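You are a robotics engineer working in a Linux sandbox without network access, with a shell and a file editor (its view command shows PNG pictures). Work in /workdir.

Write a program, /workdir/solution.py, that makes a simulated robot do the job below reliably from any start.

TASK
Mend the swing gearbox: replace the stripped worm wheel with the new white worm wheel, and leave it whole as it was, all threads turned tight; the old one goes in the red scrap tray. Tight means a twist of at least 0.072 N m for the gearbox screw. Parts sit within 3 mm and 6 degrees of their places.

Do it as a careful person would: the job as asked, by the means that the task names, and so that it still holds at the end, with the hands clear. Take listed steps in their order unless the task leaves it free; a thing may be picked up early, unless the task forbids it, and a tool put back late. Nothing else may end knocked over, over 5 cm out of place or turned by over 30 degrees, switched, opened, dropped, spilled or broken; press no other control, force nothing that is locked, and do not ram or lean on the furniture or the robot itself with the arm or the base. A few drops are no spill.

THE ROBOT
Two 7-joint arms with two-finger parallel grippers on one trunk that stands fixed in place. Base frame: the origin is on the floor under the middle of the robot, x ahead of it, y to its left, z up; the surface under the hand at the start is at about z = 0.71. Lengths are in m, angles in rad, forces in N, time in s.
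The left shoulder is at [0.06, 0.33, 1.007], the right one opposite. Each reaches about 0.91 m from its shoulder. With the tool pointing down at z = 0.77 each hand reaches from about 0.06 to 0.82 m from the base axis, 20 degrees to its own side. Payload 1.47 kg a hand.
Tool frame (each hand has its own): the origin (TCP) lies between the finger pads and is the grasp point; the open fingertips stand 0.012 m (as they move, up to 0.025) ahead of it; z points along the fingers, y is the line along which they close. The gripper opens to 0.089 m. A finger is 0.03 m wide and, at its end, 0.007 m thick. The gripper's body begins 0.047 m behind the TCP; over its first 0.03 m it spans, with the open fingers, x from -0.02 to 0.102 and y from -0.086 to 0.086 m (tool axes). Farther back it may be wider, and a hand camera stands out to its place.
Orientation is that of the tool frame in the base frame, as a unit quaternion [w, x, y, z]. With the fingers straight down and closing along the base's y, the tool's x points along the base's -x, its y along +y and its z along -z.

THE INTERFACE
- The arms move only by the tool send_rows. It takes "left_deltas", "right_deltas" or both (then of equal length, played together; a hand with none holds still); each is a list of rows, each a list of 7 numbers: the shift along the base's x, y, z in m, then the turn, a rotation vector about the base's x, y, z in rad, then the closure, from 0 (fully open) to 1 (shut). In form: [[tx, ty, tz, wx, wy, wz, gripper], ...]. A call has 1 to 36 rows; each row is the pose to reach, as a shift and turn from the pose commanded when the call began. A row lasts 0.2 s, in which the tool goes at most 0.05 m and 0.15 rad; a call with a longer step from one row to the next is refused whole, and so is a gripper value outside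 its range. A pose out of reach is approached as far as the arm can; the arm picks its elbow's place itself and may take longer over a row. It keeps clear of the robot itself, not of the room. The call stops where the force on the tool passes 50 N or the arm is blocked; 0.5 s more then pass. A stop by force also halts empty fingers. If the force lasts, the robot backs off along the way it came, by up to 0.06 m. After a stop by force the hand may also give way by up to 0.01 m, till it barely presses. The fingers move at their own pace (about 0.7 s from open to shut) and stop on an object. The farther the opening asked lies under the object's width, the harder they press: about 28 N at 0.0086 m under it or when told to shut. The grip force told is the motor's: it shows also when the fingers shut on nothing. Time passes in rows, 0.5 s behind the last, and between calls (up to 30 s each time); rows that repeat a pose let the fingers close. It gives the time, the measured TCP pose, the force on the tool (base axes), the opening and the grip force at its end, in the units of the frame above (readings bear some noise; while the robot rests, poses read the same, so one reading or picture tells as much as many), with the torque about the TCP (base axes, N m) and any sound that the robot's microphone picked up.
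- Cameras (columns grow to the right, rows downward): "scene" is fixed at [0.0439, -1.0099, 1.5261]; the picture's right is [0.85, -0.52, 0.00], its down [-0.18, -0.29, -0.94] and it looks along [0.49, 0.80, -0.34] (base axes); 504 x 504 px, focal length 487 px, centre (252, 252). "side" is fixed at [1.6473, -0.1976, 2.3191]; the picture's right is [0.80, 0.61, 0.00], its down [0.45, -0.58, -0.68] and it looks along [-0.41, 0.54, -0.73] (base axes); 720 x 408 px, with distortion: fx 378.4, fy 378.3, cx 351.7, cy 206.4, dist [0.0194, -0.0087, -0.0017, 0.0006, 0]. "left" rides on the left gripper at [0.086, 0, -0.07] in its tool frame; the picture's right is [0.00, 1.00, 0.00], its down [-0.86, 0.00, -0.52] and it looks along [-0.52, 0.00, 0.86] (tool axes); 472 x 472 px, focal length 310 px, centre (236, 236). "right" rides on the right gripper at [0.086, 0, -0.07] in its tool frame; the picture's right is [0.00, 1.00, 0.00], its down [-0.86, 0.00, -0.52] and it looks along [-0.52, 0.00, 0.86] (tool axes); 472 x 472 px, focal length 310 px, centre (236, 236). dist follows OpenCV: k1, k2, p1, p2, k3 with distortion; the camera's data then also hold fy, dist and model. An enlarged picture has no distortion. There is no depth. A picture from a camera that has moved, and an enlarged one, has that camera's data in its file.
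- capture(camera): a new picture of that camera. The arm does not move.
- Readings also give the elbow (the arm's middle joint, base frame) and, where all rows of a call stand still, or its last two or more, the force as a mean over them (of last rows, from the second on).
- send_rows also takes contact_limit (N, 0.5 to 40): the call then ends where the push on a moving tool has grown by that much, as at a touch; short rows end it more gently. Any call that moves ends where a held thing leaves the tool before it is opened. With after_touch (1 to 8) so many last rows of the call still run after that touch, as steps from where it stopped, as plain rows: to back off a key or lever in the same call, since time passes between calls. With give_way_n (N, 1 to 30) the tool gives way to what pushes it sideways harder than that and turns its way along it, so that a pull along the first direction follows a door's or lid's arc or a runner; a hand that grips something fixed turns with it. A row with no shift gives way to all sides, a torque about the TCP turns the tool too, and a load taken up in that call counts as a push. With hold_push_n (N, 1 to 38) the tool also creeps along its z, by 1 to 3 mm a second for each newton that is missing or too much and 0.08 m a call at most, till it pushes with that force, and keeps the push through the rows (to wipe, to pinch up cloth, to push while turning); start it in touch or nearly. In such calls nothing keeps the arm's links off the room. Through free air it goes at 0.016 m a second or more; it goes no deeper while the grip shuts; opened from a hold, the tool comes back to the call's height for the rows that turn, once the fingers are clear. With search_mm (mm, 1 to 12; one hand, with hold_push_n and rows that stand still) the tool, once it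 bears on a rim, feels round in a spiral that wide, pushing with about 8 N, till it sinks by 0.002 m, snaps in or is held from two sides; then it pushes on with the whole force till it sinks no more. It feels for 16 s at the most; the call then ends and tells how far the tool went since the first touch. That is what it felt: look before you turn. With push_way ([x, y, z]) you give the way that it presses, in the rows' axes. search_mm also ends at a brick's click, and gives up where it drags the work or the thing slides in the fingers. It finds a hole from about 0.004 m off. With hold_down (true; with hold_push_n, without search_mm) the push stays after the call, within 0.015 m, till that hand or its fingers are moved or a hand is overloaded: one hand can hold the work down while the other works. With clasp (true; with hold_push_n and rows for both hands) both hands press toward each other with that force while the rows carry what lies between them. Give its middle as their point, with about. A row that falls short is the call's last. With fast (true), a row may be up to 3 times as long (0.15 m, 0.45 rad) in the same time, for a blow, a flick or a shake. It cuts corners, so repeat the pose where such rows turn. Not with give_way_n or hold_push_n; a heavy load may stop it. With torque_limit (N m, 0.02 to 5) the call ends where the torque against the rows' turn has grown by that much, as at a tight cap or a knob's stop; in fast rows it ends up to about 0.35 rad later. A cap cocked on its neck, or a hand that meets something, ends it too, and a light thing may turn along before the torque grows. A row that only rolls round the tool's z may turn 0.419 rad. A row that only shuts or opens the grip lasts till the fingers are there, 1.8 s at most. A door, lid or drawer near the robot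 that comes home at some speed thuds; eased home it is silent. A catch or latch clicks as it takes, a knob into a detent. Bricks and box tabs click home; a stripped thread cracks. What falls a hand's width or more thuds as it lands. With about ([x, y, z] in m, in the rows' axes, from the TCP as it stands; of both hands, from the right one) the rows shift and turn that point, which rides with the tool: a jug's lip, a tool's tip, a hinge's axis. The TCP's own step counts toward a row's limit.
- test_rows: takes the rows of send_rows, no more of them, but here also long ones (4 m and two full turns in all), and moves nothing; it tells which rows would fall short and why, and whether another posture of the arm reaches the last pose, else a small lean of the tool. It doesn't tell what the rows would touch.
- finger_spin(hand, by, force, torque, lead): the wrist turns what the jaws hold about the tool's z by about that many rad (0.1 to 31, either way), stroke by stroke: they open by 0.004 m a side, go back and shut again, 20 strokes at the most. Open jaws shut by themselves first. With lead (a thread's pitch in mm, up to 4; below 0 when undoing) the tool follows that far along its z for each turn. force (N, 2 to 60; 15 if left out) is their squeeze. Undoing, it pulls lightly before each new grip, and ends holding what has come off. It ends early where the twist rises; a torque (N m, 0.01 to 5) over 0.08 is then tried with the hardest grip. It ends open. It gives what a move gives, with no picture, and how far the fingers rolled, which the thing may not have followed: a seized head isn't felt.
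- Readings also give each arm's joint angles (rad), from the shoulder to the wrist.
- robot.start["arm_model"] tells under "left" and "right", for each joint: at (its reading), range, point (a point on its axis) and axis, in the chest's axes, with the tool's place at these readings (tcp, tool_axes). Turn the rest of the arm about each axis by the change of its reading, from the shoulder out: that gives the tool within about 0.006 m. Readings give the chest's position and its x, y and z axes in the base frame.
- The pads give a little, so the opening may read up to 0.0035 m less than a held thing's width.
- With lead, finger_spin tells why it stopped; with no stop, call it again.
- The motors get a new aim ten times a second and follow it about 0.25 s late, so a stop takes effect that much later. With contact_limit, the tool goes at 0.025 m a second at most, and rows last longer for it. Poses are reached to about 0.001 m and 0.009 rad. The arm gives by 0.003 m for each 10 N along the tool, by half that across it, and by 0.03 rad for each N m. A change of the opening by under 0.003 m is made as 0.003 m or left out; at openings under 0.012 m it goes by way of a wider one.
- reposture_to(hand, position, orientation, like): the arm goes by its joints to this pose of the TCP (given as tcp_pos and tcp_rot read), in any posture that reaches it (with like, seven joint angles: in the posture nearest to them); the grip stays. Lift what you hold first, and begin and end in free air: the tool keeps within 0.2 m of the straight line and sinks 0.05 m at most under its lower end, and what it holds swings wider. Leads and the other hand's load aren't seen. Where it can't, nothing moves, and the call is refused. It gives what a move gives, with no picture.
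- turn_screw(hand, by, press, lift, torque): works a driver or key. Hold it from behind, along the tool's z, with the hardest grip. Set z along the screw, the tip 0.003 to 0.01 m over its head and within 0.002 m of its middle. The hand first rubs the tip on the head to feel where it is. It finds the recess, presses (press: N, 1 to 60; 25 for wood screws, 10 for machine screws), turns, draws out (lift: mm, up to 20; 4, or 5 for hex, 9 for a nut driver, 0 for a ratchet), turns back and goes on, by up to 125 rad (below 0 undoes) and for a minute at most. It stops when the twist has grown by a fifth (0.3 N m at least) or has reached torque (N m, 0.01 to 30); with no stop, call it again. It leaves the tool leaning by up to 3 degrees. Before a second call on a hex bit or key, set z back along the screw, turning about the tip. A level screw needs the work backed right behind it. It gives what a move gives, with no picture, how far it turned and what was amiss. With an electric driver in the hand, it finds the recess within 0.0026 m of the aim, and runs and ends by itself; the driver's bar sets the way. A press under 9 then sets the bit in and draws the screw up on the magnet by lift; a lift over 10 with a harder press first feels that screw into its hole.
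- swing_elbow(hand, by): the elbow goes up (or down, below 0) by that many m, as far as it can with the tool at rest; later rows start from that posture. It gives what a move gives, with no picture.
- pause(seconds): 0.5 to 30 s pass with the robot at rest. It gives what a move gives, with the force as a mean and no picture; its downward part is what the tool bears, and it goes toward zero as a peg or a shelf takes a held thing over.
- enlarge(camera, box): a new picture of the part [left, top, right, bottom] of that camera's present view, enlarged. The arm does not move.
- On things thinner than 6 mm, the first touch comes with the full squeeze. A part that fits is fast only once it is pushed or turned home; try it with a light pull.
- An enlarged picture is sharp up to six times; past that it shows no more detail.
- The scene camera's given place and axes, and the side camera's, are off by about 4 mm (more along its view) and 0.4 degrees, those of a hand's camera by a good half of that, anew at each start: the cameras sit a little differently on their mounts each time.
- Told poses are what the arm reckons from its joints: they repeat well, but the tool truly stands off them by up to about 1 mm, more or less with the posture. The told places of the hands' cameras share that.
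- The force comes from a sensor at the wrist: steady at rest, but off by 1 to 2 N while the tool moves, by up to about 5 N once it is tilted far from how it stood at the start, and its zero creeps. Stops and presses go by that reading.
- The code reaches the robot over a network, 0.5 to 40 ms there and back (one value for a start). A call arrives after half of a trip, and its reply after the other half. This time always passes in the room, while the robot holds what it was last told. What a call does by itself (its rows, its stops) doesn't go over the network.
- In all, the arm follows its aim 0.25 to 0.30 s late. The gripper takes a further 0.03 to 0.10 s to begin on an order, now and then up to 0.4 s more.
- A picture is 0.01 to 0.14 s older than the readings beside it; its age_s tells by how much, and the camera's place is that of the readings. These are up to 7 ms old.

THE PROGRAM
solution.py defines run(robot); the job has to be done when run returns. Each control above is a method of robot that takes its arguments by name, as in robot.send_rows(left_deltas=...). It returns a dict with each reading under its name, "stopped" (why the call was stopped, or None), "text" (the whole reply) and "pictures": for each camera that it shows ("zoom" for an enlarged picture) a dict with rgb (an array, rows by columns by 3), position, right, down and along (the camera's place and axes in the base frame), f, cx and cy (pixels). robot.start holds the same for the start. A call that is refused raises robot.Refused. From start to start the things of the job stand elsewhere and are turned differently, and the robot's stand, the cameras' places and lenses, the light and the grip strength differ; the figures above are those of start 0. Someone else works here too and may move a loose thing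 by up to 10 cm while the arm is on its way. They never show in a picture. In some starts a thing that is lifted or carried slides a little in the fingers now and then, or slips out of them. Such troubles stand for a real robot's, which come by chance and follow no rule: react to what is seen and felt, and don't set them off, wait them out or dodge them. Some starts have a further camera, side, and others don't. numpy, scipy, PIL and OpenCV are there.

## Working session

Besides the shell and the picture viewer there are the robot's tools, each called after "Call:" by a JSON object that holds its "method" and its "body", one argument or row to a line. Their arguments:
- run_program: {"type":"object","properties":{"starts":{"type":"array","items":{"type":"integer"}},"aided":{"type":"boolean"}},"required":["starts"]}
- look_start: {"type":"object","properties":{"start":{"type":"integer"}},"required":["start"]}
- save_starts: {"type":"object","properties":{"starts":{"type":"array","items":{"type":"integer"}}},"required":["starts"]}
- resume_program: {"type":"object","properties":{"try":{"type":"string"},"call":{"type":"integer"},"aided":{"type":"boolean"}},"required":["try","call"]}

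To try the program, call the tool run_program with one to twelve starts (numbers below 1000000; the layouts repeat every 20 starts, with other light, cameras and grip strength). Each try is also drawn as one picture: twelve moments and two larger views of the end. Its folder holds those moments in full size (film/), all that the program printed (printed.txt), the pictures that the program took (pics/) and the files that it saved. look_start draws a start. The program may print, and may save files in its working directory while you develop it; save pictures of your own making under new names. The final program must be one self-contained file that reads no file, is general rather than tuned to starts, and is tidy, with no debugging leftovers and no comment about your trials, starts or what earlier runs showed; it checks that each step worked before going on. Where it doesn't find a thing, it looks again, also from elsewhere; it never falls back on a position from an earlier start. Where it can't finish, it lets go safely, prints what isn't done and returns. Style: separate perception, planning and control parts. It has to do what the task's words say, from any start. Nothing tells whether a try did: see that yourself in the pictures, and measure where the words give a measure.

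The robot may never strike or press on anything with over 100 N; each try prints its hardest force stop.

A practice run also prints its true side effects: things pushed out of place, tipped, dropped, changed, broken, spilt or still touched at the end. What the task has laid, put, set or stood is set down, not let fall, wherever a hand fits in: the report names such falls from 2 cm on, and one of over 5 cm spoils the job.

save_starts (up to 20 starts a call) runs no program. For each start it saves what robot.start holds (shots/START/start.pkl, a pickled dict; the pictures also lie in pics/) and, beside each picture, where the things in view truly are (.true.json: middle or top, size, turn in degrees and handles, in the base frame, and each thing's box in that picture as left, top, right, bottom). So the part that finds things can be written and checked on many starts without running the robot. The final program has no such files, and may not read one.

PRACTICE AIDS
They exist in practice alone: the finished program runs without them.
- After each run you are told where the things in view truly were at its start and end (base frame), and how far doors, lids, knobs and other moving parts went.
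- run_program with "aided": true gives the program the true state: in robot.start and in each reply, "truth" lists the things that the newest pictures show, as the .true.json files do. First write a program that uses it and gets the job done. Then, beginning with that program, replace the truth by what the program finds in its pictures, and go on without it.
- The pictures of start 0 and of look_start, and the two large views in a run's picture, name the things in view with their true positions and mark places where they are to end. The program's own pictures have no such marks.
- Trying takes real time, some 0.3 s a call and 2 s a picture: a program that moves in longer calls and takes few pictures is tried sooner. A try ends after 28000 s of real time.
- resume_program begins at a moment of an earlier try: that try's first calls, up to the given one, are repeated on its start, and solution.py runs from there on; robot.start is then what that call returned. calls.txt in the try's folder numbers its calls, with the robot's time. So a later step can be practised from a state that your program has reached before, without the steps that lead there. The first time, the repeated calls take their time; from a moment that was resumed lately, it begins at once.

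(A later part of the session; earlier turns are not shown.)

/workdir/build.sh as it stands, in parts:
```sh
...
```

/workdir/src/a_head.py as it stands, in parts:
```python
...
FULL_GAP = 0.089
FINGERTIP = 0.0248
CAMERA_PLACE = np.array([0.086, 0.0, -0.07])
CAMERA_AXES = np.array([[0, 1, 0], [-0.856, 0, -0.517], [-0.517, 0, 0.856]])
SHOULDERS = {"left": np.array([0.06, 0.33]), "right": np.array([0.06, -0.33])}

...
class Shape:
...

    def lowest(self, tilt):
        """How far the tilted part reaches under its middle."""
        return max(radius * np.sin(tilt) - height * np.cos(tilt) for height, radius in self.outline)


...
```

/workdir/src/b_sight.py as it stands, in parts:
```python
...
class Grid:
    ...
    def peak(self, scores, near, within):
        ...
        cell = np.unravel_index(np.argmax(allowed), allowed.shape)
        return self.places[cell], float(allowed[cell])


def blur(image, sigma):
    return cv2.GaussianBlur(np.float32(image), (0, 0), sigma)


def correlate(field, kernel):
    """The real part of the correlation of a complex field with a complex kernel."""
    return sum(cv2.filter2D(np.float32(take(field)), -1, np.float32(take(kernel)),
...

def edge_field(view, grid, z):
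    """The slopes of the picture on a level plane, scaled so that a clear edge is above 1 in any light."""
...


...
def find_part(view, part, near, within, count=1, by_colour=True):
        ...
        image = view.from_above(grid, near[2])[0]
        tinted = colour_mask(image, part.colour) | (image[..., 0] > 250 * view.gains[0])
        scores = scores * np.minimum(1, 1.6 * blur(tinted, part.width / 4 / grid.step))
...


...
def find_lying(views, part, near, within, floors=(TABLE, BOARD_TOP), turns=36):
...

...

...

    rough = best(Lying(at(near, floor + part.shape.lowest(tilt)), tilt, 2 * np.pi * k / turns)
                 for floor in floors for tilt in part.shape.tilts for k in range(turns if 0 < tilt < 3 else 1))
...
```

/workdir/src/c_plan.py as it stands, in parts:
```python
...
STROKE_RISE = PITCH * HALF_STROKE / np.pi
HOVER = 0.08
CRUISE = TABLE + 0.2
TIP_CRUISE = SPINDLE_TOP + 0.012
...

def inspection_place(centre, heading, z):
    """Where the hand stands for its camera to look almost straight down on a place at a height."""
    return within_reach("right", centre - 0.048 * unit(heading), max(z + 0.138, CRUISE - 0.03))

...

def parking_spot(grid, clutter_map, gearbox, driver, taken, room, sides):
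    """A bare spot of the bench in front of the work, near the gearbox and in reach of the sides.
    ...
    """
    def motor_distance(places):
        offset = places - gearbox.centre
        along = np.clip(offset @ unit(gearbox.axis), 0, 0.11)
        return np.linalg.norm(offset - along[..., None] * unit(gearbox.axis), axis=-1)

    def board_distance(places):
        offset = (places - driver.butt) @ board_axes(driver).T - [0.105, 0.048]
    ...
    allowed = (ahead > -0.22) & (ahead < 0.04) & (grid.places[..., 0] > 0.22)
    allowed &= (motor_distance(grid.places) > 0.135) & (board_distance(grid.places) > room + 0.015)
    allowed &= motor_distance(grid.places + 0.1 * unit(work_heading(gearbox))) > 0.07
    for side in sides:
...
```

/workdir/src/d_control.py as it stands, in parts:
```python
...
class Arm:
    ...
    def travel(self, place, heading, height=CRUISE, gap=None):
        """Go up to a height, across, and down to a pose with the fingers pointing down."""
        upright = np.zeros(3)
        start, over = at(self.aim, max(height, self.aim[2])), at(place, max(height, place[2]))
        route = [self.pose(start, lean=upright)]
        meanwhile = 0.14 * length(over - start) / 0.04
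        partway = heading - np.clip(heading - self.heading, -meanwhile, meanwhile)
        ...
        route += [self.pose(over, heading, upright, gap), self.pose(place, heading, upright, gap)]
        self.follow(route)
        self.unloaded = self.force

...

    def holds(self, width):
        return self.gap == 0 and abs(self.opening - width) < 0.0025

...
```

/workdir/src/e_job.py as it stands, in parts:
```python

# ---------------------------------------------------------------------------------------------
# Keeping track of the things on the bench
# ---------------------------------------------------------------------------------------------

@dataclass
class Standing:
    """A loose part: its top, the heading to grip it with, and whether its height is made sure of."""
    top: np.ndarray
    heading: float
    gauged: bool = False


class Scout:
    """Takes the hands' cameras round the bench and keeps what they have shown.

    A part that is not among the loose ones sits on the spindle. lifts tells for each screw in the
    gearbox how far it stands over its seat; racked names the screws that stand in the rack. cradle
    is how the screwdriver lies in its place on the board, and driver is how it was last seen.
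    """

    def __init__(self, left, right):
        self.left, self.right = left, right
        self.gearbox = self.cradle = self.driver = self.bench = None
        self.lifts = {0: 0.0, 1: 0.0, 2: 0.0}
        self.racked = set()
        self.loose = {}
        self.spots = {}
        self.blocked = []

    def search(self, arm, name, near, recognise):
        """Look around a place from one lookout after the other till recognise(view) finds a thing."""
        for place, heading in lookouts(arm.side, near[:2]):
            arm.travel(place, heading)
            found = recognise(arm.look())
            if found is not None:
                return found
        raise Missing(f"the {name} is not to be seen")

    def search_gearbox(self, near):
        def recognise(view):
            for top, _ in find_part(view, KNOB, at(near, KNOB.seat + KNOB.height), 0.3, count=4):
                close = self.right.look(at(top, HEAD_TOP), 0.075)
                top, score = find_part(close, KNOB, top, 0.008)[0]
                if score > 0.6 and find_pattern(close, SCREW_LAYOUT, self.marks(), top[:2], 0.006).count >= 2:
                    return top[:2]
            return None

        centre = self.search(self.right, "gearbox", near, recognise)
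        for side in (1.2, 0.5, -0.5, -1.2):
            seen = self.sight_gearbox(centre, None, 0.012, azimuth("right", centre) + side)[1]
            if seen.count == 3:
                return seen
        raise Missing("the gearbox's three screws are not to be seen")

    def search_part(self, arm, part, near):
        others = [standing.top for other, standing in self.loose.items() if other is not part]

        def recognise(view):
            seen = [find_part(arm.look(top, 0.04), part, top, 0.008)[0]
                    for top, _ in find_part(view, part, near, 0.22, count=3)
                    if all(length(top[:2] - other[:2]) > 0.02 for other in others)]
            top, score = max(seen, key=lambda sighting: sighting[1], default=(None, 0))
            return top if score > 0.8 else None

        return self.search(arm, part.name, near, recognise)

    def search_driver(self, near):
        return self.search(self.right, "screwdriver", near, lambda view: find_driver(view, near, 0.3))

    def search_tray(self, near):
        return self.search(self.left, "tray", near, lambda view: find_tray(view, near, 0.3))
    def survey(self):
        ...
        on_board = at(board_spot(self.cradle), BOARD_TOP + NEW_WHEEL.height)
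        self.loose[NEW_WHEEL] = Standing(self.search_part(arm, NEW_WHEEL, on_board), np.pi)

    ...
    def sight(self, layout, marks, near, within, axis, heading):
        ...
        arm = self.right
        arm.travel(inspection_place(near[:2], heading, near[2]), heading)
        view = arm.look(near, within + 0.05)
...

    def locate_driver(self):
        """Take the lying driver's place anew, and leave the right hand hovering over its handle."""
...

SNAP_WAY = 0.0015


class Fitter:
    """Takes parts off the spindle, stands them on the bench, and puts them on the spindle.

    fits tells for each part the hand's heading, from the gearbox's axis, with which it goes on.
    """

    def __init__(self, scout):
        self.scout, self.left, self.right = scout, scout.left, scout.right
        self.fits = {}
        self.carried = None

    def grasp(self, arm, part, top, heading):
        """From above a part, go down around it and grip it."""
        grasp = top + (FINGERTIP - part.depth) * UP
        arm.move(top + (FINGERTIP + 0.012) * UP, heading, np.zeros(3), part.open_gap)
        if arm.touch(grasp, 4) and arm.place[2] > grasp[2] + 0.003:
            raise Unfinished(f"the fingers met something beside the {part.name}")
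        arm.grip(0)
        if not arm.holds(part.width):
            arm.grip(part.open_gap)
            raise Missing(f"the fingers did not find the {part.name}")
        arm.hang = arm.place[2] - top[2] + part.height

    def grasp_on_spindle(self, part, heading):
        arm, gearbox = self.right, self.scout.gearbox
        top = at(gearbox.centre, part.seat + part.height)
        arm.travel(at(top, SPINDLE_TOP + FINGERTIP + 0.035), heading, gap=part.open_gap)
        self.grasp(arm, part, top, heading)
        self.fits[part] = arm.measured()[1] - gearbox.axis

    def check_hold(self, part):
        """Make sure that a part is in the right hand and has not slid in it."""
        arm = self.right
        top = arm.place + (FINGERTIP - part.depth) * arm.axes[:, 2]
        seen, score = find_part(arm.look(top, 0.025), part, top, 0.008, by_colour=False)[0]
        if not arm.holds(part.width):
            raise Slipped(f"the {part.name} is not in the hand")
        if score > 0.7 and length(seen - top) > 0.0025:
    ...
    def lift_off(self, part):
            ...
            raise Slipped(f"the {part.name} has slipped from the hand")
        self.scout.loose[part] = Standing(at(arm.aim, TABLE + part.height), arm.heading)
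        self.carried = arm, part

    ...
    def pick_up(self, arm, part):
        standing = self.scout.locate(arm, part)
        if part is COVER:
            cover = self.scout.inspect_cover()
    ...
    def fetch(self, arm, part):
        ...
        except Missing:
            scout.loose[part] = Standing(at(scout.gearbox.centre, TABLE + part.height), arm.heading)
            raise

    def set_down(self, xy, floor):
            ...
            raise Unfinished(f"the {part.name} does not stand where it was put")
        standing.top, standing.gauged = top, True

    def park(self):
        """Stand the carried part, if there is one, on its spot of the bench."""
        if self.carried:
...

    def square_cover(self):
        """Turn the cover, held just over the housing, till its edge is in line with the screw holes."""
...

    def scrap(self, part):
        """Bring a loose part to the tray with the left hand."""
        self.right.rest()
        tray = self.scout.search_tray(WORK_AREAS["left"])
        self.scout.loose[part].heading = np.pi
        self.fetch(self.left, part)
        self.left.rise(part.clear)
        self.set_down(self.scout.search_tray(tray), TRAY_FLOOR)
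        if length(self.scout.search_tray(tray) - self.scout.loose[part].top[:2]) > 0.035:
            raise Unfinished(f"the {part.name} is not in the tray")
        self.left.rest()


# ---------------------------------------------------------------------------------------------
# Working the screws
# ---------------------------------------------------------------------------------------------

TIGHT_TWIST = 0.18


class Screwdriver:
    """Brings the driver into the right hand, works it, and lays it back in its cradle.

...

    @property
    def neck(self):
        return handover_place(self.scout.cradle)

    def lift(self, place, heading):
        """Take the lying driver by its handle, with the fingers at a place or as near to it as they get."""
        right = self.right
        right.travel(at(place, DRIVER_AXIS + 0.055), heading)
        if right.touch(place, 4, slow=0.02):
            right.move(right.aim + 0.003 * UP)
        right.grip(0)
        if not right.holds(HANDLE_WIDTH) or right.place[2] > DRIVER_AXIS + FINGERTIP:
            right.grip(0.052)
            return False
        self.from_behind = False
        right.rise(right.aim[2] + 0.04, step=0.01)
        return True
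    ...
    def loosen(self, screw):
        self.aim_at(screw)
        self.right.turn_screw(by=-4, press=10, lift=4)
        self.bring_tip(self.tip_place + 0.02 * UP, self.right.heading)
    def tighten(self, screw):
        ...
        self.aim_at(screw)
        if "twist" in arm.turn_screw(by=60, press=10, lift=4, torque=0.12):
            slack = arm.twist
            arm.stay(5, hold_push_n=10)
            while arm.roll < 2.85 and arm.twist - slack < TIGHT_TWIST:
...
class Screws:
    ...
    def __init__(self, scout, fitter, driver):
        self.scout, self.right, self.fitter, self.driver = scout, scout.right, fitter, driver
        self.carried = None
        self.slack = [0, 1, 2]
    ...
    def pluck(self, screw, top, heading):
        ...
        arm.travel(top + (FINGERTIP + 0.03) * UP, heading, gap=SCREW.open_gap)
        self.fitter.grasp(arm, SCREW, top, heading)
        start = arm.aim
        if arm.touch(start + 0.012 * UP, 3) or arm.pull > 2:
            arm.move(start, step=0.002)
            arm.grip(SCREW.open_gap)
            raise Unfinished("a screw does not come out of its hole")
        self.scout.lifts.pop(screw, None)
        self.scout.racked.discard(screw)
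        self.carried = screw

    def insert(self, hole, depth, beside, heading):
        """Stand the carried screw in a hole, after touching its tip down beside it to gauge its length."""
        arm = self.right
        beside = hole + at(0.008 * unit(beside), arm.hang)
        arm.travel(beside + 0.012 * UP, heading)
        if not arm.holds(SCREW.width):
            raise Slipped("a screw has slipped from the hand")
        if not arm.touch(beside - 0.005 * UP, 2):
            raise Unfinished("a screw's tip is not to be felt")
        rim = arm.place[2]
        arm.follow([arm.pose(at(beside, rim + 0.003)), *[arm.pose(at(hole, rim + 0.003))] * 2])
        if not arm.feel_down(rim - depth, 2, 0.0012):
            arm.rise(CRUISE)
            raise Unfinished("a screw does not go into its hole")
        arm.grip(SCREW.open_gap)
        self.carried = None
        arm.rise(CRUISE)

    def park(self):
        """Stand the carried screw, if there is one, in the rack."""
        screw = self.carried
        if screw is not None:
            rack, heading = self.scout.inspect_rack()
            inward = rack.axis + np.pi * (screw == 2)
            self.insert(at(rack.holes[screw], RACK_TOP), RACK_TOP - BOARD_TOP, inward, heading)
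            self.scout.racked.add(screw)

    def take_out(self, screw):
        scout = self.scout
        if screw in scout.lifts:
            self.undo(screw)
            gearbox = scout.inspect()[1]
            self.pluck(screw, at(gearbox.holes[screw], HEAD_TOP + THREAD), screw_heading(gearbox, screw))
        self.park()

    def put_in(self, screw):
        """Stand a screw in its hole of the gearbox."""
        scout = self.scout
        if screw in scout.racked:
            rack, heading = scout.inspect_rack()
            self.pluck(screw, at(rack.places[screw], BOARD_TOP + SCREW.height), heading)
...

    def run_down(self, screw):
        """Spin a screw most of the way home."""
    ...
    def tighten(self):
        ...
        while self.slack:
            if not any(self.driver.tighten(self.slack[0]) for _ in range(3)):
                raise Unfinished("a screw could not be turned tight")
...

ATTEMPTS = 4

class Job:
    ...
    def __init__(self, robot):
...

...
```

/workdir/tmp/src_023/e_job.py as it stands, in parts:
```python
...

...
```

View /workdir/tmp/g.png

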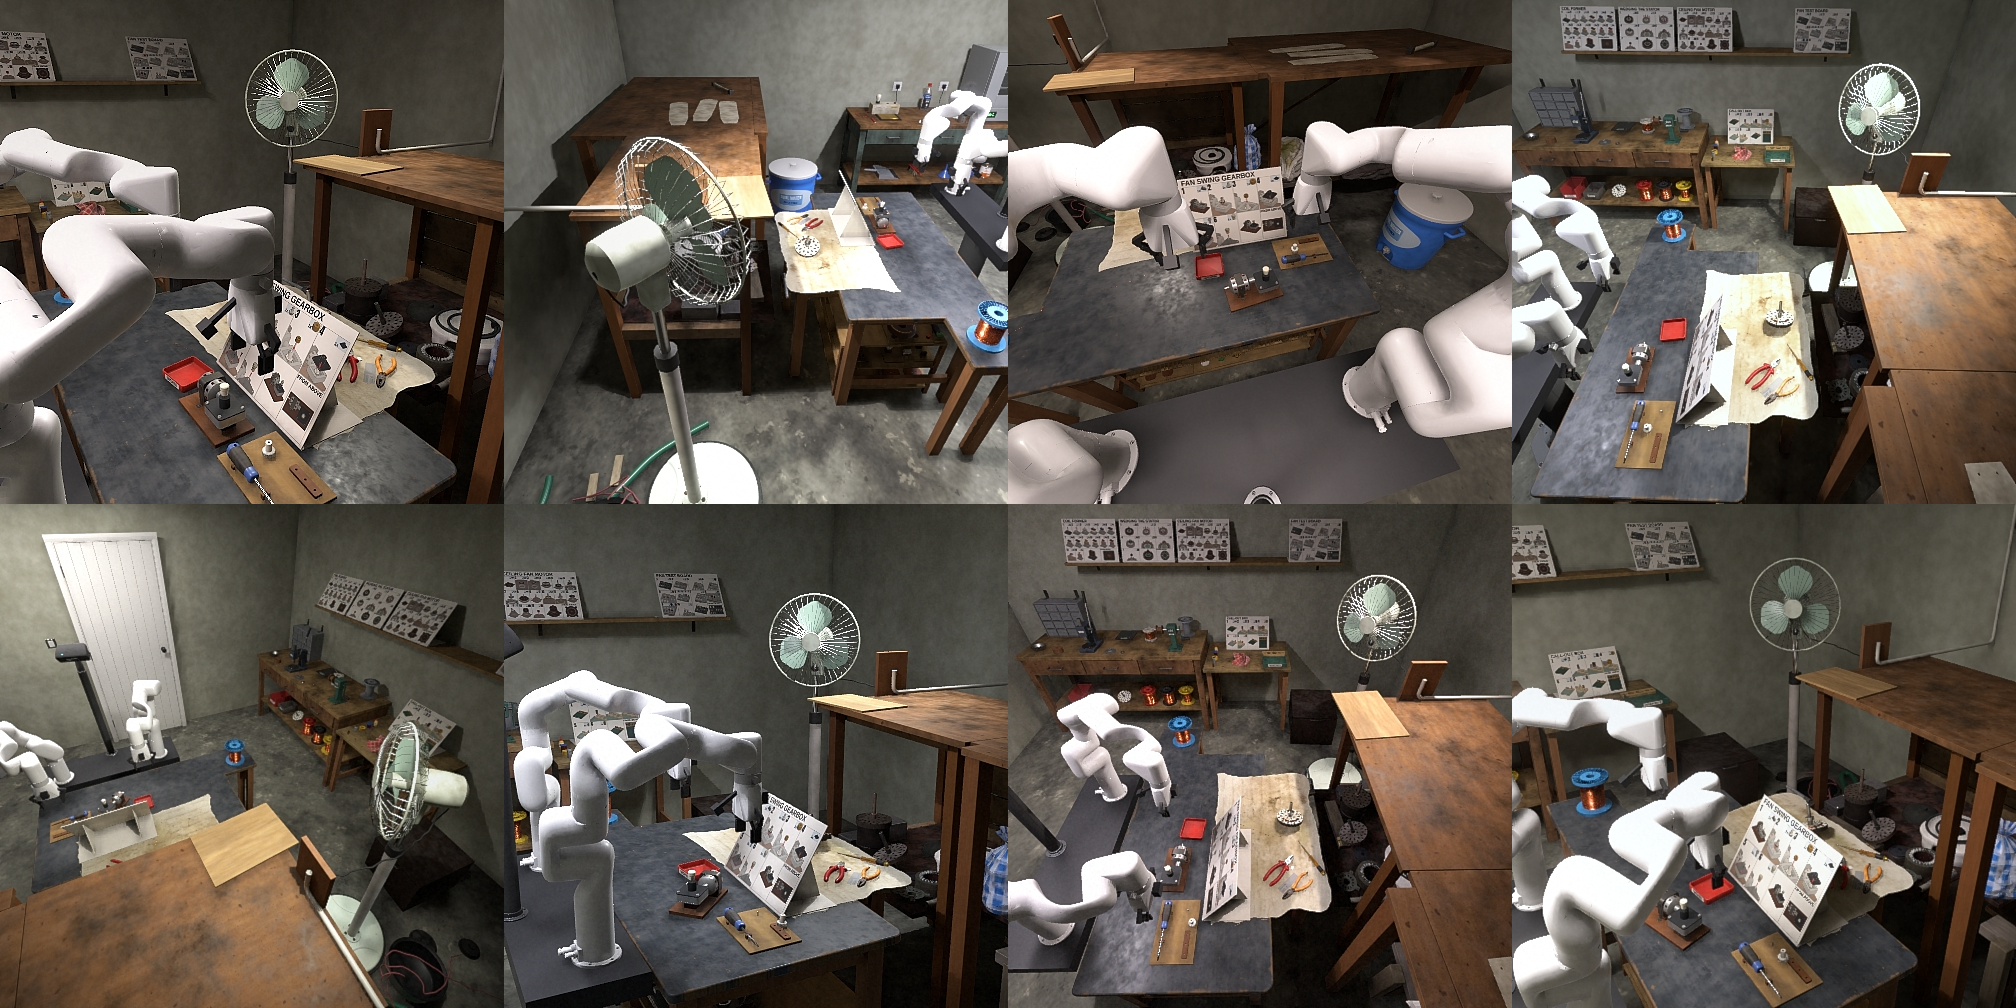

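```bash
cd /workdir && cp -r src tmp/src_034 && cat > tmp/e7.py <<'E'
exec(open('/workdir/tools/edit.py').read())
# ---- shapes
sub(A,'''FINGERTIP = 0.0248
''','''FINGERTIP = 0.0248
FINGER_WIDTH = 0.03
HAND_BODY = np.array([[x, y] for x in (-0.02, 0.04, 0.102) for y in np.linspace(-0.086, 0.086, 5)])
''')
sub(A,'''    def lowest(self, tilt):
        """How far the tilted part reaches under its middle."""
        return max(radius * np.sin(tilt) - height * np.cos(tilt) for height, radius in self.outline)
''','''    def extent(self, angle):
        """How far the part reaches from its middle in a direction that makes an angle with its foot end."""
        return max(radius * np.sin(angle) - height * np.cos(angle) for height, radius in self.outline)
''')
sub(B,'part.shape.lowest(tilt)','part.shape.extent(tilt)')
sub(B,'''    @property
    def axes(self):
        return turn(self.direction * UP) @ turn([0, self.tilt, 0])
''','''    @property
    def axes(self):
        return turn(self.direction * UP) @ turn([0, self.tilt, 0])


def find_oddments(view, part, near, within, count):
    """The places where something of a part's size and colour stands out most from the ground around it."""
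    grid, z = Grid(near, within, 0.001), TABLE + part.shape.width / 2
    size = part.shape.width / grid.step
    image, covered = view.from_above(grid, z)
    shades = np.uint8(np.clip(150 * np.sqrt(image), 0, 255))
    contrast = np.linalg.norm(shades - np.float32(cv2.medianBlur(shades, 2 * int(1.5 * size) + 1)), axis=2)
    odd = np.minimum(1, contrast / 40) * tinted(view, image, part) * covered
    scores = (blur(odd, size / 3) - 1.7 * blur(odd, size)) * (1 - grid.distances(grid.centre) / 3 / within)
    return [at(xy, z) for xy, _ in grid.peaks(scores, grid.centre, within, count, part.height)]
''')
sub(B,'''        return self.places[cell], float(allowed[cell])
''','''        return self.places[cell], float(allowed[cell])

    def peaks(self, scores, near, within, count, apart):
        """The best places, one after the other, that lie some way apart."""
        for _ in range(count):
            xy, score = self.peak(scores, near, within)
            yield xy, score
            scores = np.where(self.distances(xy) < apart, 0, scores)
''')
sub(B,'''def edge_field(''','''def tinted(view, image, part):
    """Which pixels of an image from a view have a part's colour, or are too bright to tell."""
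    return colour_mask(image, part.colour) | (image[..., 0] > 250 * view.gains[0])


def edge_field(''')
span(B,'''        tinted = colour_mask(image, part.colour) | (image''','''

@dataclass
class Lying''','''        scores = scores * np.minimum(1, 1.6 * blur(tinted(view, image, part), part.width / 4 / grid.step))
    return [(at(xy, near[2]), score) for xy, score in grid.peaks(scores, near[:2], within, count, part.width)]
''')
# ---- planning
sub(C,'''def inspection_place(centre, heading, z):''','''def inspection_place(side, centre, heading, z):''')
sub(C,'within_reach("right", centre - 0.048','within_reach(side, centre - 0.048')
sub(J,'inspection_place(near[:2], heading','inspection_place("right", near[:2], heading')
sub(C,'''    def motor_distance(places):
        offset = places - gearbox.centre
        along = np.clip(offset @ unit(gearbox.axis), 0, 0.11)
        return np.linalg.norm(offset - along[..., None] * unit(gearbox.axis), axis=-1)

''','')
sub(C,'motor_distance(grid.places)','motor_distance(gearbox, grid.places)')
sub(C,'motor_distance(grid.places + 0.1','motor_distance(gearbox, grid.places + 0.1')
sub(C,'''def parking_spot(''','''def motor_distance(gearbox, places):
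    """How far places lie from the line that runs from the spindle to the motor's far end."""
    offset = places - gearbox.centre
    along = np.clip(offset @ unit(gearbox.axis), 0, 0.11)
    return np.linalg.norm(offset - along[..., None] * unit(gearbox.axis), axis=-1)


def parking_spot(''')
sub(C,'''@dataclass
class HoldDown:''','''@dataclass
class Pinch:
    """A grip from above on a fallen part; twist is the heading's angle from where the part's top points."""
    place: np.ndarray
    heading: float
    width: float
    twist: float


def pinches(side, part, lying, gearbox, cradle):
    """The grips that the wrist can take on a fallen part; first those that keep clear of motor and easel.

    Without twist the part's foot end juts from the fingers' edge, and leaning the hand stands it up.
    """
    def room(pinch):
        body = laid_out(HAND_BODY, pinch.place[:2], pinch.heading)
        return min(0, motor_distance(gearbox, body).min() - 0.035, cradle.butt[0] + 0.195 - body[:, 0].max())

    shape, found = part.shape, []
    jut = (FINGER_WIDTH - shape.thickness) / 2 - 0.0025
    z = lying.middle[2] + FINGERTIP - min(0.006, shape.extent(lying.tilt) - 0.0005)
    for twist in (0, np.pi, np.pi / 2, -np.pi / 2):
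        heading = nearest_heading(side, lying.middle, lying.direction + twist)
        across = unit(heading + np.pi / 2)
        angle = np.arccos(lying.axes[:2, 2] @ across)
        before, beyond = shape.extent(angle), shape.extent(np.pi - angle)
        place = lying.middle[:2] + jut * np.cos(twist) * unit(heading) + (beyond - before) / 2 * across
        if abs(wrap(heading - lying.direction - twist)) < 0.15:
            found.append(Pinch(at(place, z), heading, before + beyond, twist if 0 < lying.tilt < 3 else 0))
    return sorted(found, key=room, reverse=True)


def motor_outline(gearbox):
    """The cover's boss and the motor as (x, y, radius) discs."""
    return [[*(gearbox.centre + along * unit(gearbox.axis)), radius]
            for along, radius in ((0, 0.0135), (0.09, 0.045), (0.12, 0.045))]


def sidelong_ways(places, discs):
    """(place, heading) pairs in which the leaning right hand can point; first those that pass the discs."""
    def room(way):
        place, heading = way
        ahead, aside = np.array([unit(heading), unit(heading + np.pi / 2)]) @ (centres - place).T
        half_width = np.interp(radii - ahead, [-0.08, 0, 0.04, 0.08], [-0.07, 0.015, 0.025, 0.09])
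        return min(0.01, np.min(np.abs(aside) - half_width - radii))

    centres, radii = np.array(discs)[:, :2], np.array(discs)[:, 2]
    ways = [(place, azimuth("right", place) + aside)
            for place in places for aside in (1.3, 0.9, 1.7, 0.5, 0, 2.1, -0.5, -1.0)]
    return [way for way in sorted(ways, key=room, reverse=True) if room(way) > -0.005]


def righting_ways(gearbox, cradle, others):
    """Spots in front of the board, and headings, for standing a part up with the leaning hand."""
    spots = [cradle.butt + [along, across] @ board_axes(cradle)
             for across in (-0.115, -0.16) for along in (0.14, 0.09, 0.18, 0, -0.1)]
    discs = motor_outline(gearbox) + [[*top[:2], 0.04] for top in others]
    discs += [[*(cradle.butt + along * unit(cradle.direction)), 0.015] for along in (0.02, 0.1, 0.18)]
    return sidelong_ways([spot for spot in spots if motor_distance(gearbox, spot) > 0.15], discs)


def leaning(point, held, heading, angle):
    """The pose that brings a held point (tool axes) to a place, with the fingers raised toward the heading."""
    lean = lean_towards(heading + np.pi, angle)
    return point - tool_axes(heading, lean) @ held, heading, lean


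@dataclass
class HoldDown:''')
sub(C,'''HOVER = 0.08
''','''MOST_LEAN = np.radians(70)
HOVER = 0.08
''')
# ---- control
sub(D,'''        """Go up to a height, across, and down to a pose with the fingers pointing down."""
        upright = np.zeros(3)
''','''        """Go up to a height, across, and down to a pose with the fingers pointing down; gently if laden."""
        upright, step = np.zeros(3), 0.02 if self.laden else 0.04
''')
sub(D,'0.14 * length(over - start) / 0.04','0.14 * length(over - start) / step')
sub(D,'''        self.follow(route)
        self.unloaded''','''        self.follow(route, step)
        self.unloaded''')
sub(D,'''    def holds(self, width):
''','''    @property
    def laden(self):
        return self.gap == 0 and self.opening > 0.003

    def holds(self, width):
''')
# ---- scout
sub(J,'''    """A loose part: its top, the heading to grip it with, and whether its height is made sure of."""
    top: np.ndarray
    heading: float
    gauged: bool = False
''','''    """A loose part: its top, the heading to grip it with, and whether its height is made sure of.

    A part that has been handled counts as fallen until it is seen to stand upright.
    """
    top: np.ndarray
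    heading: float
    gauged: bool = False
    fallen: bool = True
''')
sub(J,'''    A part that is not among the loose ones sits on the spindle. lifts tells for each screw in the
    gearbox how far it stands over its seat; racked names the screws that stand in the rack. cradle
    is how the screwdriver lies in its place on the board, and driver is how it was last seen.
''','''    A part that is not among the loose ones sits on the spindle. lifts tells for each screw in the
    gearbox how far it stands over its seat; racked names the screws that stand in the rack; a screw
    is among the loose parts only when it has gone astray. cradle is how the screwdriver lies in its
    place on the board, and driver is how it was last seen.
''')
sub(J,'''        others = [standing.top for other, standing in self.loose.items() if other is not part]

        def recognise(view):
            seen = [find_part(arm.look(top, 0.04), part, top, 0.008)[0]
                    for top, _ in find_part(view, part, near, 0.22, count=3)
                    if all(length(top[:2] - other[:2]) > 0.02 for other in others)]
            top, score = max(seen, key=lambda sighting: sighting[1], default=(None, 0))
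            return top if score > 0.8 else None

        return self.search(arm, part.name, near, recognise)
''','''        def recognise(view):
            seen = [find_part(arm.look(top, 0.04), part, top, 0.008)[0]
                    for top, _ in find_part(view, part, near, 0.22, count=3)
                    if all(length(top[:2] - other[:2]) > 0.02 for other in self.others(part))]
            top, score = max(seen, key=lambda sighting: sighting[1], default=(None, 0))
            return top if score > 0.8 else None

        return self.search(arm, part.name, near, recognise)

    def search_fallen(self, arm, part, near):
        rack = laid_out(RACK_LAYOUT, rack_place(self.cradle), self.cradle.direction)
        known = [*self.others(part), *(at(rack[screw], RACK_TOP) for screw in self.racked),
                 *(at(self.gearbox.holes[screw], HEAD_TOP) for screw in self.lifts)]

        def recognise(view):
            seen = [find_lying([arm.look(place, 0.035)], part, place, 0.014)
                    for place in find_oddments(view, part, near, 0.22, count=8)
                    if all(length(view.ground(view.pixel(top), place[2]) - place[:2]) > 0.012 for top in known)]
            best = max(seen, key=lambda lying: lying.score, default=None)
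            return best.middle if best and best.score > 0.8 else None

        return self.search(arm, part.name, near, recognise)

    def others(self, part):
        """The tops of the loose parts but one."""
        return [standing.top for other, standing in self.loose.items() if other is not part]

    def lose(self, part, near):
        """Note that a part lies somewhere around a place."""
        self.loose[part] = Standing(at(near, TABLE + part.height), np.pi)
''')
sub(J,'''        self.loose[NEW_WHEEL] = Standing(self.search_part(arm, NEW_WHEEL, on_board), np.pi)''','''        self.loose[NEW_WHEEL] = Standing(self.search_part(arm, NEW_WHEEL, on_board), np.pi, fallen=False)''')
sub(J,'''    def locate_driver(self):''','''    def locate_fallen(self, arm, part):
        """How a part lies, as seen from two sides; it is searched for if it is not where it was."""
        known = self.loose[part]
        for _ in range(3):
            near, views = at(known.top, TABLE + part.shape.width / 2), []
            for heading in azimuth(arm.side, near) + np.array([1.2, -1.0]):
                arm.travel(inspection_place(arm.side, near[:2], heading, near[2] + 0.03), heading, gap=0)
                views.append(arm.look(near, 0.04))
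            lying = find_lying(views, part, near, 0.018)
            if lying.score > 0.8:
                known.top = lying.middle + (part.height - part.shape.extent(0)) * UP
                return lying
            known.top = self.search_fallen(arm, part, near)
        raise Missing(f"the {part.name} is not to be seen from close by")

    def locate_driver(self):''')
# ---- gleaner
sub(J,'''SNAP_WAY = 0.0015


class Fitter:''','''SNAP_WAY = 0.0015
ROUNDS = 7


class Gleaner:
    """Picks up a part that has fallen, whichever way it lies, and turns it over bit by bit.

    middle is where the middle of the part last seized is in the tool's axes.
    """

    def __init__(self, scout):
        self.scout, self.right = scout, scout.right
        self.carried = self.middle = None
        self.misses = 0

    def seize(self, arm, part, lying):
        """Grip a fallen part and lift it; after a miss another grip is tried. Returns the grip."""
        choices = pinches(arm.side, part, lying, self.scout.gearbox, self.scout.cradle)
        pinch = choices[self.misses % len(choices)]
        gap = pinch.width + 0.009
        self.misses += 1
        arm.travel(pinch.place + 0.035 * UP, pinch.heading, gap=gap)
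        if arm.touch(pinch.place, 2, slow=0.035):
            arm.move(arm.aim + 0.001 * UP, steady=True)
        if arm.place[2] < pinch.place[2] + 0.004:
            arm.grip(0)
        if not arm.laden:
            arm.grip(gap)
            raise Missing(f"the fingers do not get at the fallen {part.name}")
        self.carried, self.misses = (arm, part), 0
        self.middle = (lying.middle - arm.place) @ arm.axes * [1, pinch.twist != 0, 1]
        arm.rise(arm.aim[2] + 0.03, step=0.01)
        return pinch

    def reachable(self, ways, z, angle):
        """The first of some (place, heading) pairs at which the right hand can lean by an angle."""
        arm = self.right
        for xy, heading in ways:
            route = [arm.pose(*leaning(at(xy, z + rise), self.middle, heading, share * angle))
                     for rise, share in ((0.1, 0), (0.05, 0.5), (0.05, 1), (0, 1))]
            if arm.can_follow(route):
                return xy, heading
        raise Unfinished("there is no room to turn a fallen part over")

    def lean_over(self, point, heading, angle):
        """Bring the seized part's middle to a point, with the fingers raised by an angle."""
        arm = self.carried[0]
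        arm.travel(leaning(point + 0.02 * UP, self.middle, heading, 0)[0], heading)
        arm.move(*leaning(point + 0.02 * UP, self.middle, heading, angle))
        arm.move(arm.aim - 0.02 * UP, dwell=2)
        arm.unloaded = arm.force

    def withdraw(self):
        """Open the fingers and draw them back along themselves."""
        arm = self.carried[0]
        self.carried = None
        arm.grip(arm.opening + 0.009)
        arm.move(arm.aim - 0.035 * arm.axes[:, 2], step=0.01)
        arm.rise(CRUISE)

    def lay(self, xy, heading, angle=0.0):
        """Lower the seized part till it is borne, and let go of it."""
        arm, part = self.carried
        self.lean_over(at(xy, TABLE + 0.04), nearest_heading(arm.side, xy, heading), angle)
        if not arm.touch(arm.aim - 0.042 * UP, 2, slow=np.inf):
            raise Unfinished(f"the {part.name} is not borne where it was to lie")
        self.scout.lose(part, xy)
        self.withdraw()

    def turn_over(self, lying, pinch):
        """Lay the seized part down nearer to upright, or else so that the next grip can turn it."""
        scout, part = self.scout, self.carried[1]
        angle = min(lying.tilt, MOST_LEAN)
        xy, heading = self.reachable(righting_ways(scout.gearbox, scout.cradle, scout.others(part)), TABLE, angle)
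        self.lay(xy, heading + pinch.twist, angle * (pinch.twist == 0))

    def stand_up(self, part):
        for _ in range(ROUNDS):
            lying = self.scout.locate_fallen(self.right, part)
            if lying.tilt == 0:
                standing = self.scout.loose[part]
                choices = pinches("right", part, lying, self.scout.gearbox, self.scout.cradle)
                standing.heading, standing.fallen = choices[self.misses % len(choices)].heading, False
                return
            self.turn_over(lying, self.seize(self.right, part, lying))
        raise Unfinished(f"the {part.name} does not stand up")

    def park(self):
        """Lay the seized part, if there is one, on the bench."""
        if self.carried:
            (arm, part), scout = self.carried, self.scout
            if arm.laden:
                self.lay(scout.spots[OLD_WHEEL if part is SCREW else part], work_heading(scout.gearbox))
            else:
                scout.lose(part, arm.place)
                self.carried = None


class Fitter:''')
sub(J,'''    def __init__(self, scout):
        self.scout, self.left, self.right = scout, scout.left, scout.right
        self.fits = {}''','''    def __init__(self, scout, gleaner):
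        self.scout, self.left, self.right, self.gleaner = scout, scout.left, scout.right, gleaner
        self.fits = {}''')
sub(J,'''        standing = self.scout.locate(arm, part)
        if part is COVER:''','''        if self.scout.loose[part].fallen and part.shape:
            self.gleaner.stand_up(part)
        self.scout.loose[part].fallen = True
        standing = self.scout.locate(arm, part)
        if part is COVER:''')
sub(J,'''            scout.loose[part] = Standing(at(scout.gearbox.centre, TABLE + part.height), arm.heading)
            raise''','''            scout.lose(part, scout.gearbox.centre)
            raise''')
sub(J,'''        self.scout.loose[part] = Standing(at(arm.aim, TABLE + part.height), arm.heading)
        self.carried = arm, part''','''        self.scout.lose(part, arm.aim)
        self.carried = arm, part''')
sub(J,'''        standing.top, standing.gauged = top, True
''','''        standing.top, standing.gauged, standing.fallen = top, True, False
''')
span(J,'''        """Stand the carried part, if there is one, on its spot of the bench."""''','''    def square_cover''','''        """Stand the carried part on its spot of the bench; one that slipped over the spindle is sought there."""
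        if not self.carried:
            return
        (arm, part), scout = self.carried, self.scout
        if arm.holds(part.width):
            self.set_down(scout.spots[part], TABLE)
            return
        self.carried = None
        if length(arm.place[:2] - scout.gearbox.centre) < 0.005:
            del scout.loose[part]
        else:
            scout.lose(part, arm.place)

''')
span(J,'''    def scrap(self, part):''','''

# ---------------------------------------------------------------------------------------------
# Working the screws''','''    def scrap(self, part):
        """Bring a part to the tray; the right hand puts it within the reach of the left one."""
        scout, left = self.scout, self.left
        if part not in scout.loose or stretch("left", scout.loose[part].top) > 0.675:
            self.remove(part)
        self.right.rest()
        tray = scout.search_tray(WORK_AREAS["left"])
        if scout.loose[part].fallen:
            lying = scout.locate_fallen(left, part)
            if length(lying.middle[:2] - tray) > 0.05:
                self.gleaner.seize(left, part, lying)
                self.gleaner.lay(tray, np.pi)
                scout.locate_fallen(left, part)
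        else:
            scout.loose[part].heading = np.pi
            self.fetch(left, part)
            left.rise(part.clear)
            self.set_down(scout.search_tray(tray), TRAY_FLOOR)
        if length(scout.search_tray(tray) - scout.loose[part].top[:2]) > 0.05:
            raise Unfinished(f"the {part.name} is not in the tray")
        left.rest()
''')
# ---- screws
sub(J,'''        self.scout, self.right, self.fitter, self.driver = scout, scout.right, fitter, driver
''','''        self.scout, self.right, self.driver = scout, scout.right, driver
        self.fitter, self.gleaner = fitter, fitter.gleaner
''')
sub(J,'''        self.fitter.grasp(arm, SCREW, top, heading)
        start = arm.aim
        if arm.touch(start + 0.012 * UP, 3) or arm.pull > 2:
            arm.move(start, step=0.002)
            arm.grip(SCREW.open_gap)
            raise Unfinished("a screw does not come out of its hole")
        self.scout.lifts.pop(screw, None)
        self.scout.racked.discard(screw)
        self.carried = screw
''','''        self.lose(screw, top)
        self.fitter.grasp(arm, SCREW, top, heading)
        start = arm.aim
        if arm.touch(start + 0.012 * UP, 3) or arm.pull > 2:
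            arm.move(start, step=0.002)
            arm.grip(SCREW.open_gap)
            raise Unfinished("a screw does not come out of its hole")
        del self.scout.loose[SCREW]
        self.carried = screw

    def lose(self, screw, near):
        """Note that it is no longer sure where a screw is."""
        self.scout.lifts.pop(screw, None)
        self.scout.racked.discard(screw)
        self.scout.lose(SCREW, near)
        self.carried = None

    def is_in_hole(self, screw):
        """Look whether a screw stands in its hole of the gearbox or of the rack, and note where."""
        scout = self.scout
        scout.lifts[screw] = THREAD
        if scout.inspect()[1].scores[screw] > 0.8:
            return True
        del scout.lifts[screw]
        scout.racked.add(screw)
        if scout.inspect_rack()[0].scores[screw] > 0.8:
            return True
        scout.racked.remove(screw)
        return False

    def seize_fallen(self):
        """Get the fallen screw into the right hand in such a way that leaning stands it up; returns its tilt."""
        for _ in range(ROUNDS):
            lying = self.scout.locate_fallen(self.right, SCREW)
            pinch = self.gleaner.seize(self.right, SCREW, lying)
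            if pinch.twist == 0 and lying.tilt < np.pi / 2:
                return lying.tilt
            self.gleaner.turn_over(lying, pinch)
        raise Unfinished("a fallen screw cannot be turned over")

    def retrieve(self, screw):
        """If a screw has gone astray, find it; one that has fallen is stood in its hole of the gearbox."""
        scout, gleaner = self.scout, self.gleaner
        if SCREW not in scout.loose:
            return
        if not self.is_in_hole(screw):
            tilt, hole = self.seize_fallen(), scout.gearbox.holes[screw]
            heading = gleaner.reachable(sidelong_ways([hole], motor_outline(scout.gearbox)), PLATE_TOP, tilt)[1]
            beside = hole + 0.006 * unit(bearing(scout.gearbox.centre - hole))
            gleaner.lean_over(at(beside, PLATE_TOP + SCREW.shape.extent(0) + 0.008), heading, tilt)
            self.feel_in(hole - beside, 0.004)
            scout.lose(SCREW, hole)
            gleaner.withdraw()
            self.right.rest()
            if not self.is_in_hole(screw):
                raise Unfinished("a screw does not stay in its hole")
        del scout.loose[SCREW]

    def feel_in(self, shift, depth):
        """Touch the held screw's tip down beside a hole to gauge its length, shift over, and feel it in."""
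        arm = self.right
        beside = arm.aim
        if not arm.touch(beside - 0.017 * UP, 2):
            raise Unfinished("a screw's tip is not to be felt")
        rim = arm.place[2]
        arm.follow([arm.pose(at(beside, rim + 0.003)), *[arm.pose(at(beside[:2] + shift, rim + 0.003))] * 2])
        if not arm.feel_down(rim - depth, 2, 0.0012):
            arm.rise(CRUISE)
            raise Unfinished("a screw does not go into its hole")
''')
span(J,'''    def insert(self, hole''','''    def run_down''','''    def insert(self, hole, depth, beside, heading):
        """Stand the carried screw in a hole; beside is a direction in which the hole's rim is wide."""
        arm, offset = self.right, 0.008 * unit(beside)
        arm.travel(hole + at(offset, arm.hang + 0.012), heading)
        if not arm.holds(SCREW.width):
            raise Slipped("a screw has slipped from the hand")
        self.feel_in(-offset, depth)
        arm.grip(SCREW.open_gap)
        self.carried = None
        arm.rise(CRUISE)

    def park(self):
        """Stand the carried screw, if there is one, in the rack."""
        screw = self.carried
        if screw is not None and self.right.holds(SCREW.width):
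            rack, heading = self.scout.inspect_rack()
            inward = rack.axis + np.pi * (screw == 2)
            self.insert(at(rack.holes[screw], RACK_TOP), RACK_TOP - BOARD_TOP, inward, heading)
            self.scout.racked.add(screw)
        elif screw is not None:
            self.lose(screw, self.right.place)

    def take_out(self, screw):
        scout = self.scout
        self.retrieve(screw)
        if screw in scout.lifts:
            self.undo(screw)
            gearbox = scout.inspect()[1]
            self.pluck(screw, at(gearbox.holes[screw], HEAD_TOP + THREAD), screw_heading(gearbox, screw))
        self.park()

    def put_in(self, screw):
        """Stand a screw in its hole of the gearbox, and see that it stands there."""
        scout = self.scout
        self.retrieve(screw)
        if screw in scout.racked:
            rack, heading = scout.inspect_rack()
            self.pluck(screw, at(rack.places[screw], BOARD_TOP + SCREW.height), heading)
        if self.carried is not None:
            gearbox = scout.inspect()[1]
            hole = gearbox.holes[screw]
            self.insert(at(hole, PLATE_TOP), PLATE_TOP - SCREW.seat, bearing(gearbox.centre - hole),
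                        screw_heading(gearbox, screw))
            scout.lifts[screw] = THREAD

''')
sub(J,'self.driver.tighten(self.slack[0]) for _ in range(3)','self.driver.tighten(self.slack[0]) for _ in range(2)')
sub(J,'by=60, press=10','by=60, press=PRESS')
sub(J,'by=-4, press=10','by=-4, press=PRESS')
sub(J,'arm.stay(5, hold_push_n=10)','arm.stay(5, hold_push_n=PRESS)')
sub(J,'TIGHT_TWIST = 0.18\n','PRESS = 17\nTIGHT_TWIST = 0.18\n')
sub(J,'ATTEMPTS = 4','ATTEMPTS = 6')
sub(J,'''        self.fitter = Fitter(self.scout)
''','''        self.gleaner = Gleaner(self.scout)
        self.fitter = Fitter(self.scout, self.gleaner)
''')
sub(J,'''        for action in (self.fitter.park, self.screws.park, self.driver.put_down, self.left.rest, self.right.rest):
''','''        for action in (self.gleaner.park, self.fitter.park, self.screws.park, self.driver.put_down,
                       self.left.rest, self.right.rest):
''')
# ---- dev
sub(Z,'SLIP_STOP=True','SLIP_STOP=False')
sub(Z,"'find_edge','parking_spot')","'find_edge','parking_spot','find_lying','find_oddments')")
sub(Z,'''    if RESUME and len(RESUME)>2''','''    if not hasattr(job,'gleaner'):
        job.gleaner=job.fitter.gleaner=job.screws.gleaner=Gleaner(job.scout)
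        for st in job.scout.loose.values(): st.fallen=not st.gauged
    if RESUME and RESUME[1]==99: job.let_go()
    if RESUME and len(RESUME)>2''')
E
python tmp/e7.py && ./build.sh && grep -n "stripped wheel" src/e_job.py && sed -n '/def d_tried/,/Job.tried/p' src/z_dev.py | head -5; for r in 030_start132 030_start143 030_start147 030_start148 033_start147; do echo $r; cat runs/$r/printed.txt | cut -c1-200; grep "## STEP" runs/$r/log.txt | tail -2; done
```

```text
undefined [] unused ['persistent_id', 'persistent_load']
2211 ../solution.py
993:            ("take out the stripped wheel", partial(fitter.remove, OLD_WHEEL)),
994:            ("put the stripped wheel in the tray", partial(fitter.scrap, OLD_WHEEL)),
    def d_tried(self,action):
        try: action()
        except self.troubles as trouble:
            robot.where0=robot.where; robot.note('TROUBLE',trouble); print(f'call {robot.n} {robot.where}: {trouble}')
            for arm in (self.right,self.left): arm.look()
030_start132
call 102 take_out>park>inspect_rack>sight>travel: what the right hand held has slipped from it
CRASH Exception('slip stop') 114 
calls 114 cpu 6
## STEP 3 after call 71
## STEP 99 after call 104
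030_start143
call 227 scrap>rise[stripped wheel]: what the left hand held has slipped from it
CRASH Exception('slip stop') 239 
calls 239 cpu 11
## STEP 9 after call 215
## STEP 99 after call 229
030_start147
call 456 tighten>tighten>aim_at: a screw's head is not to be seen
call 521 tighten>tighten>aim_at: a screw's head is not to be seen
call 586 tighten>tighten>aim_at: a screw's head is not to be seen
call 607 let_go>put_down>lay_down: what the right hand held has slipped from it
CRASH Exception('slip stop') 619 let_go
calls 619 cpu 22
## STEP 16 after call 402
## STEP 99 after call 609
030_start148
call 444 tighten>tighten>aim_at>measure_tip>travel: what the right hand held has slipped from it
CRASH Exception('slip stop') 456 
calls 456 cpu 19
## STEP 16 after call 401
## STEP 99 after call 446
033_start147
call 222 remove>park>set_down>travel[stripped wheel]: what the right hand held has slipped from it
CRASH Exception('slip stop') 234 
calls 234 cpu 8
## STEP 8 after call 213
## STEP 99 after call 224
```

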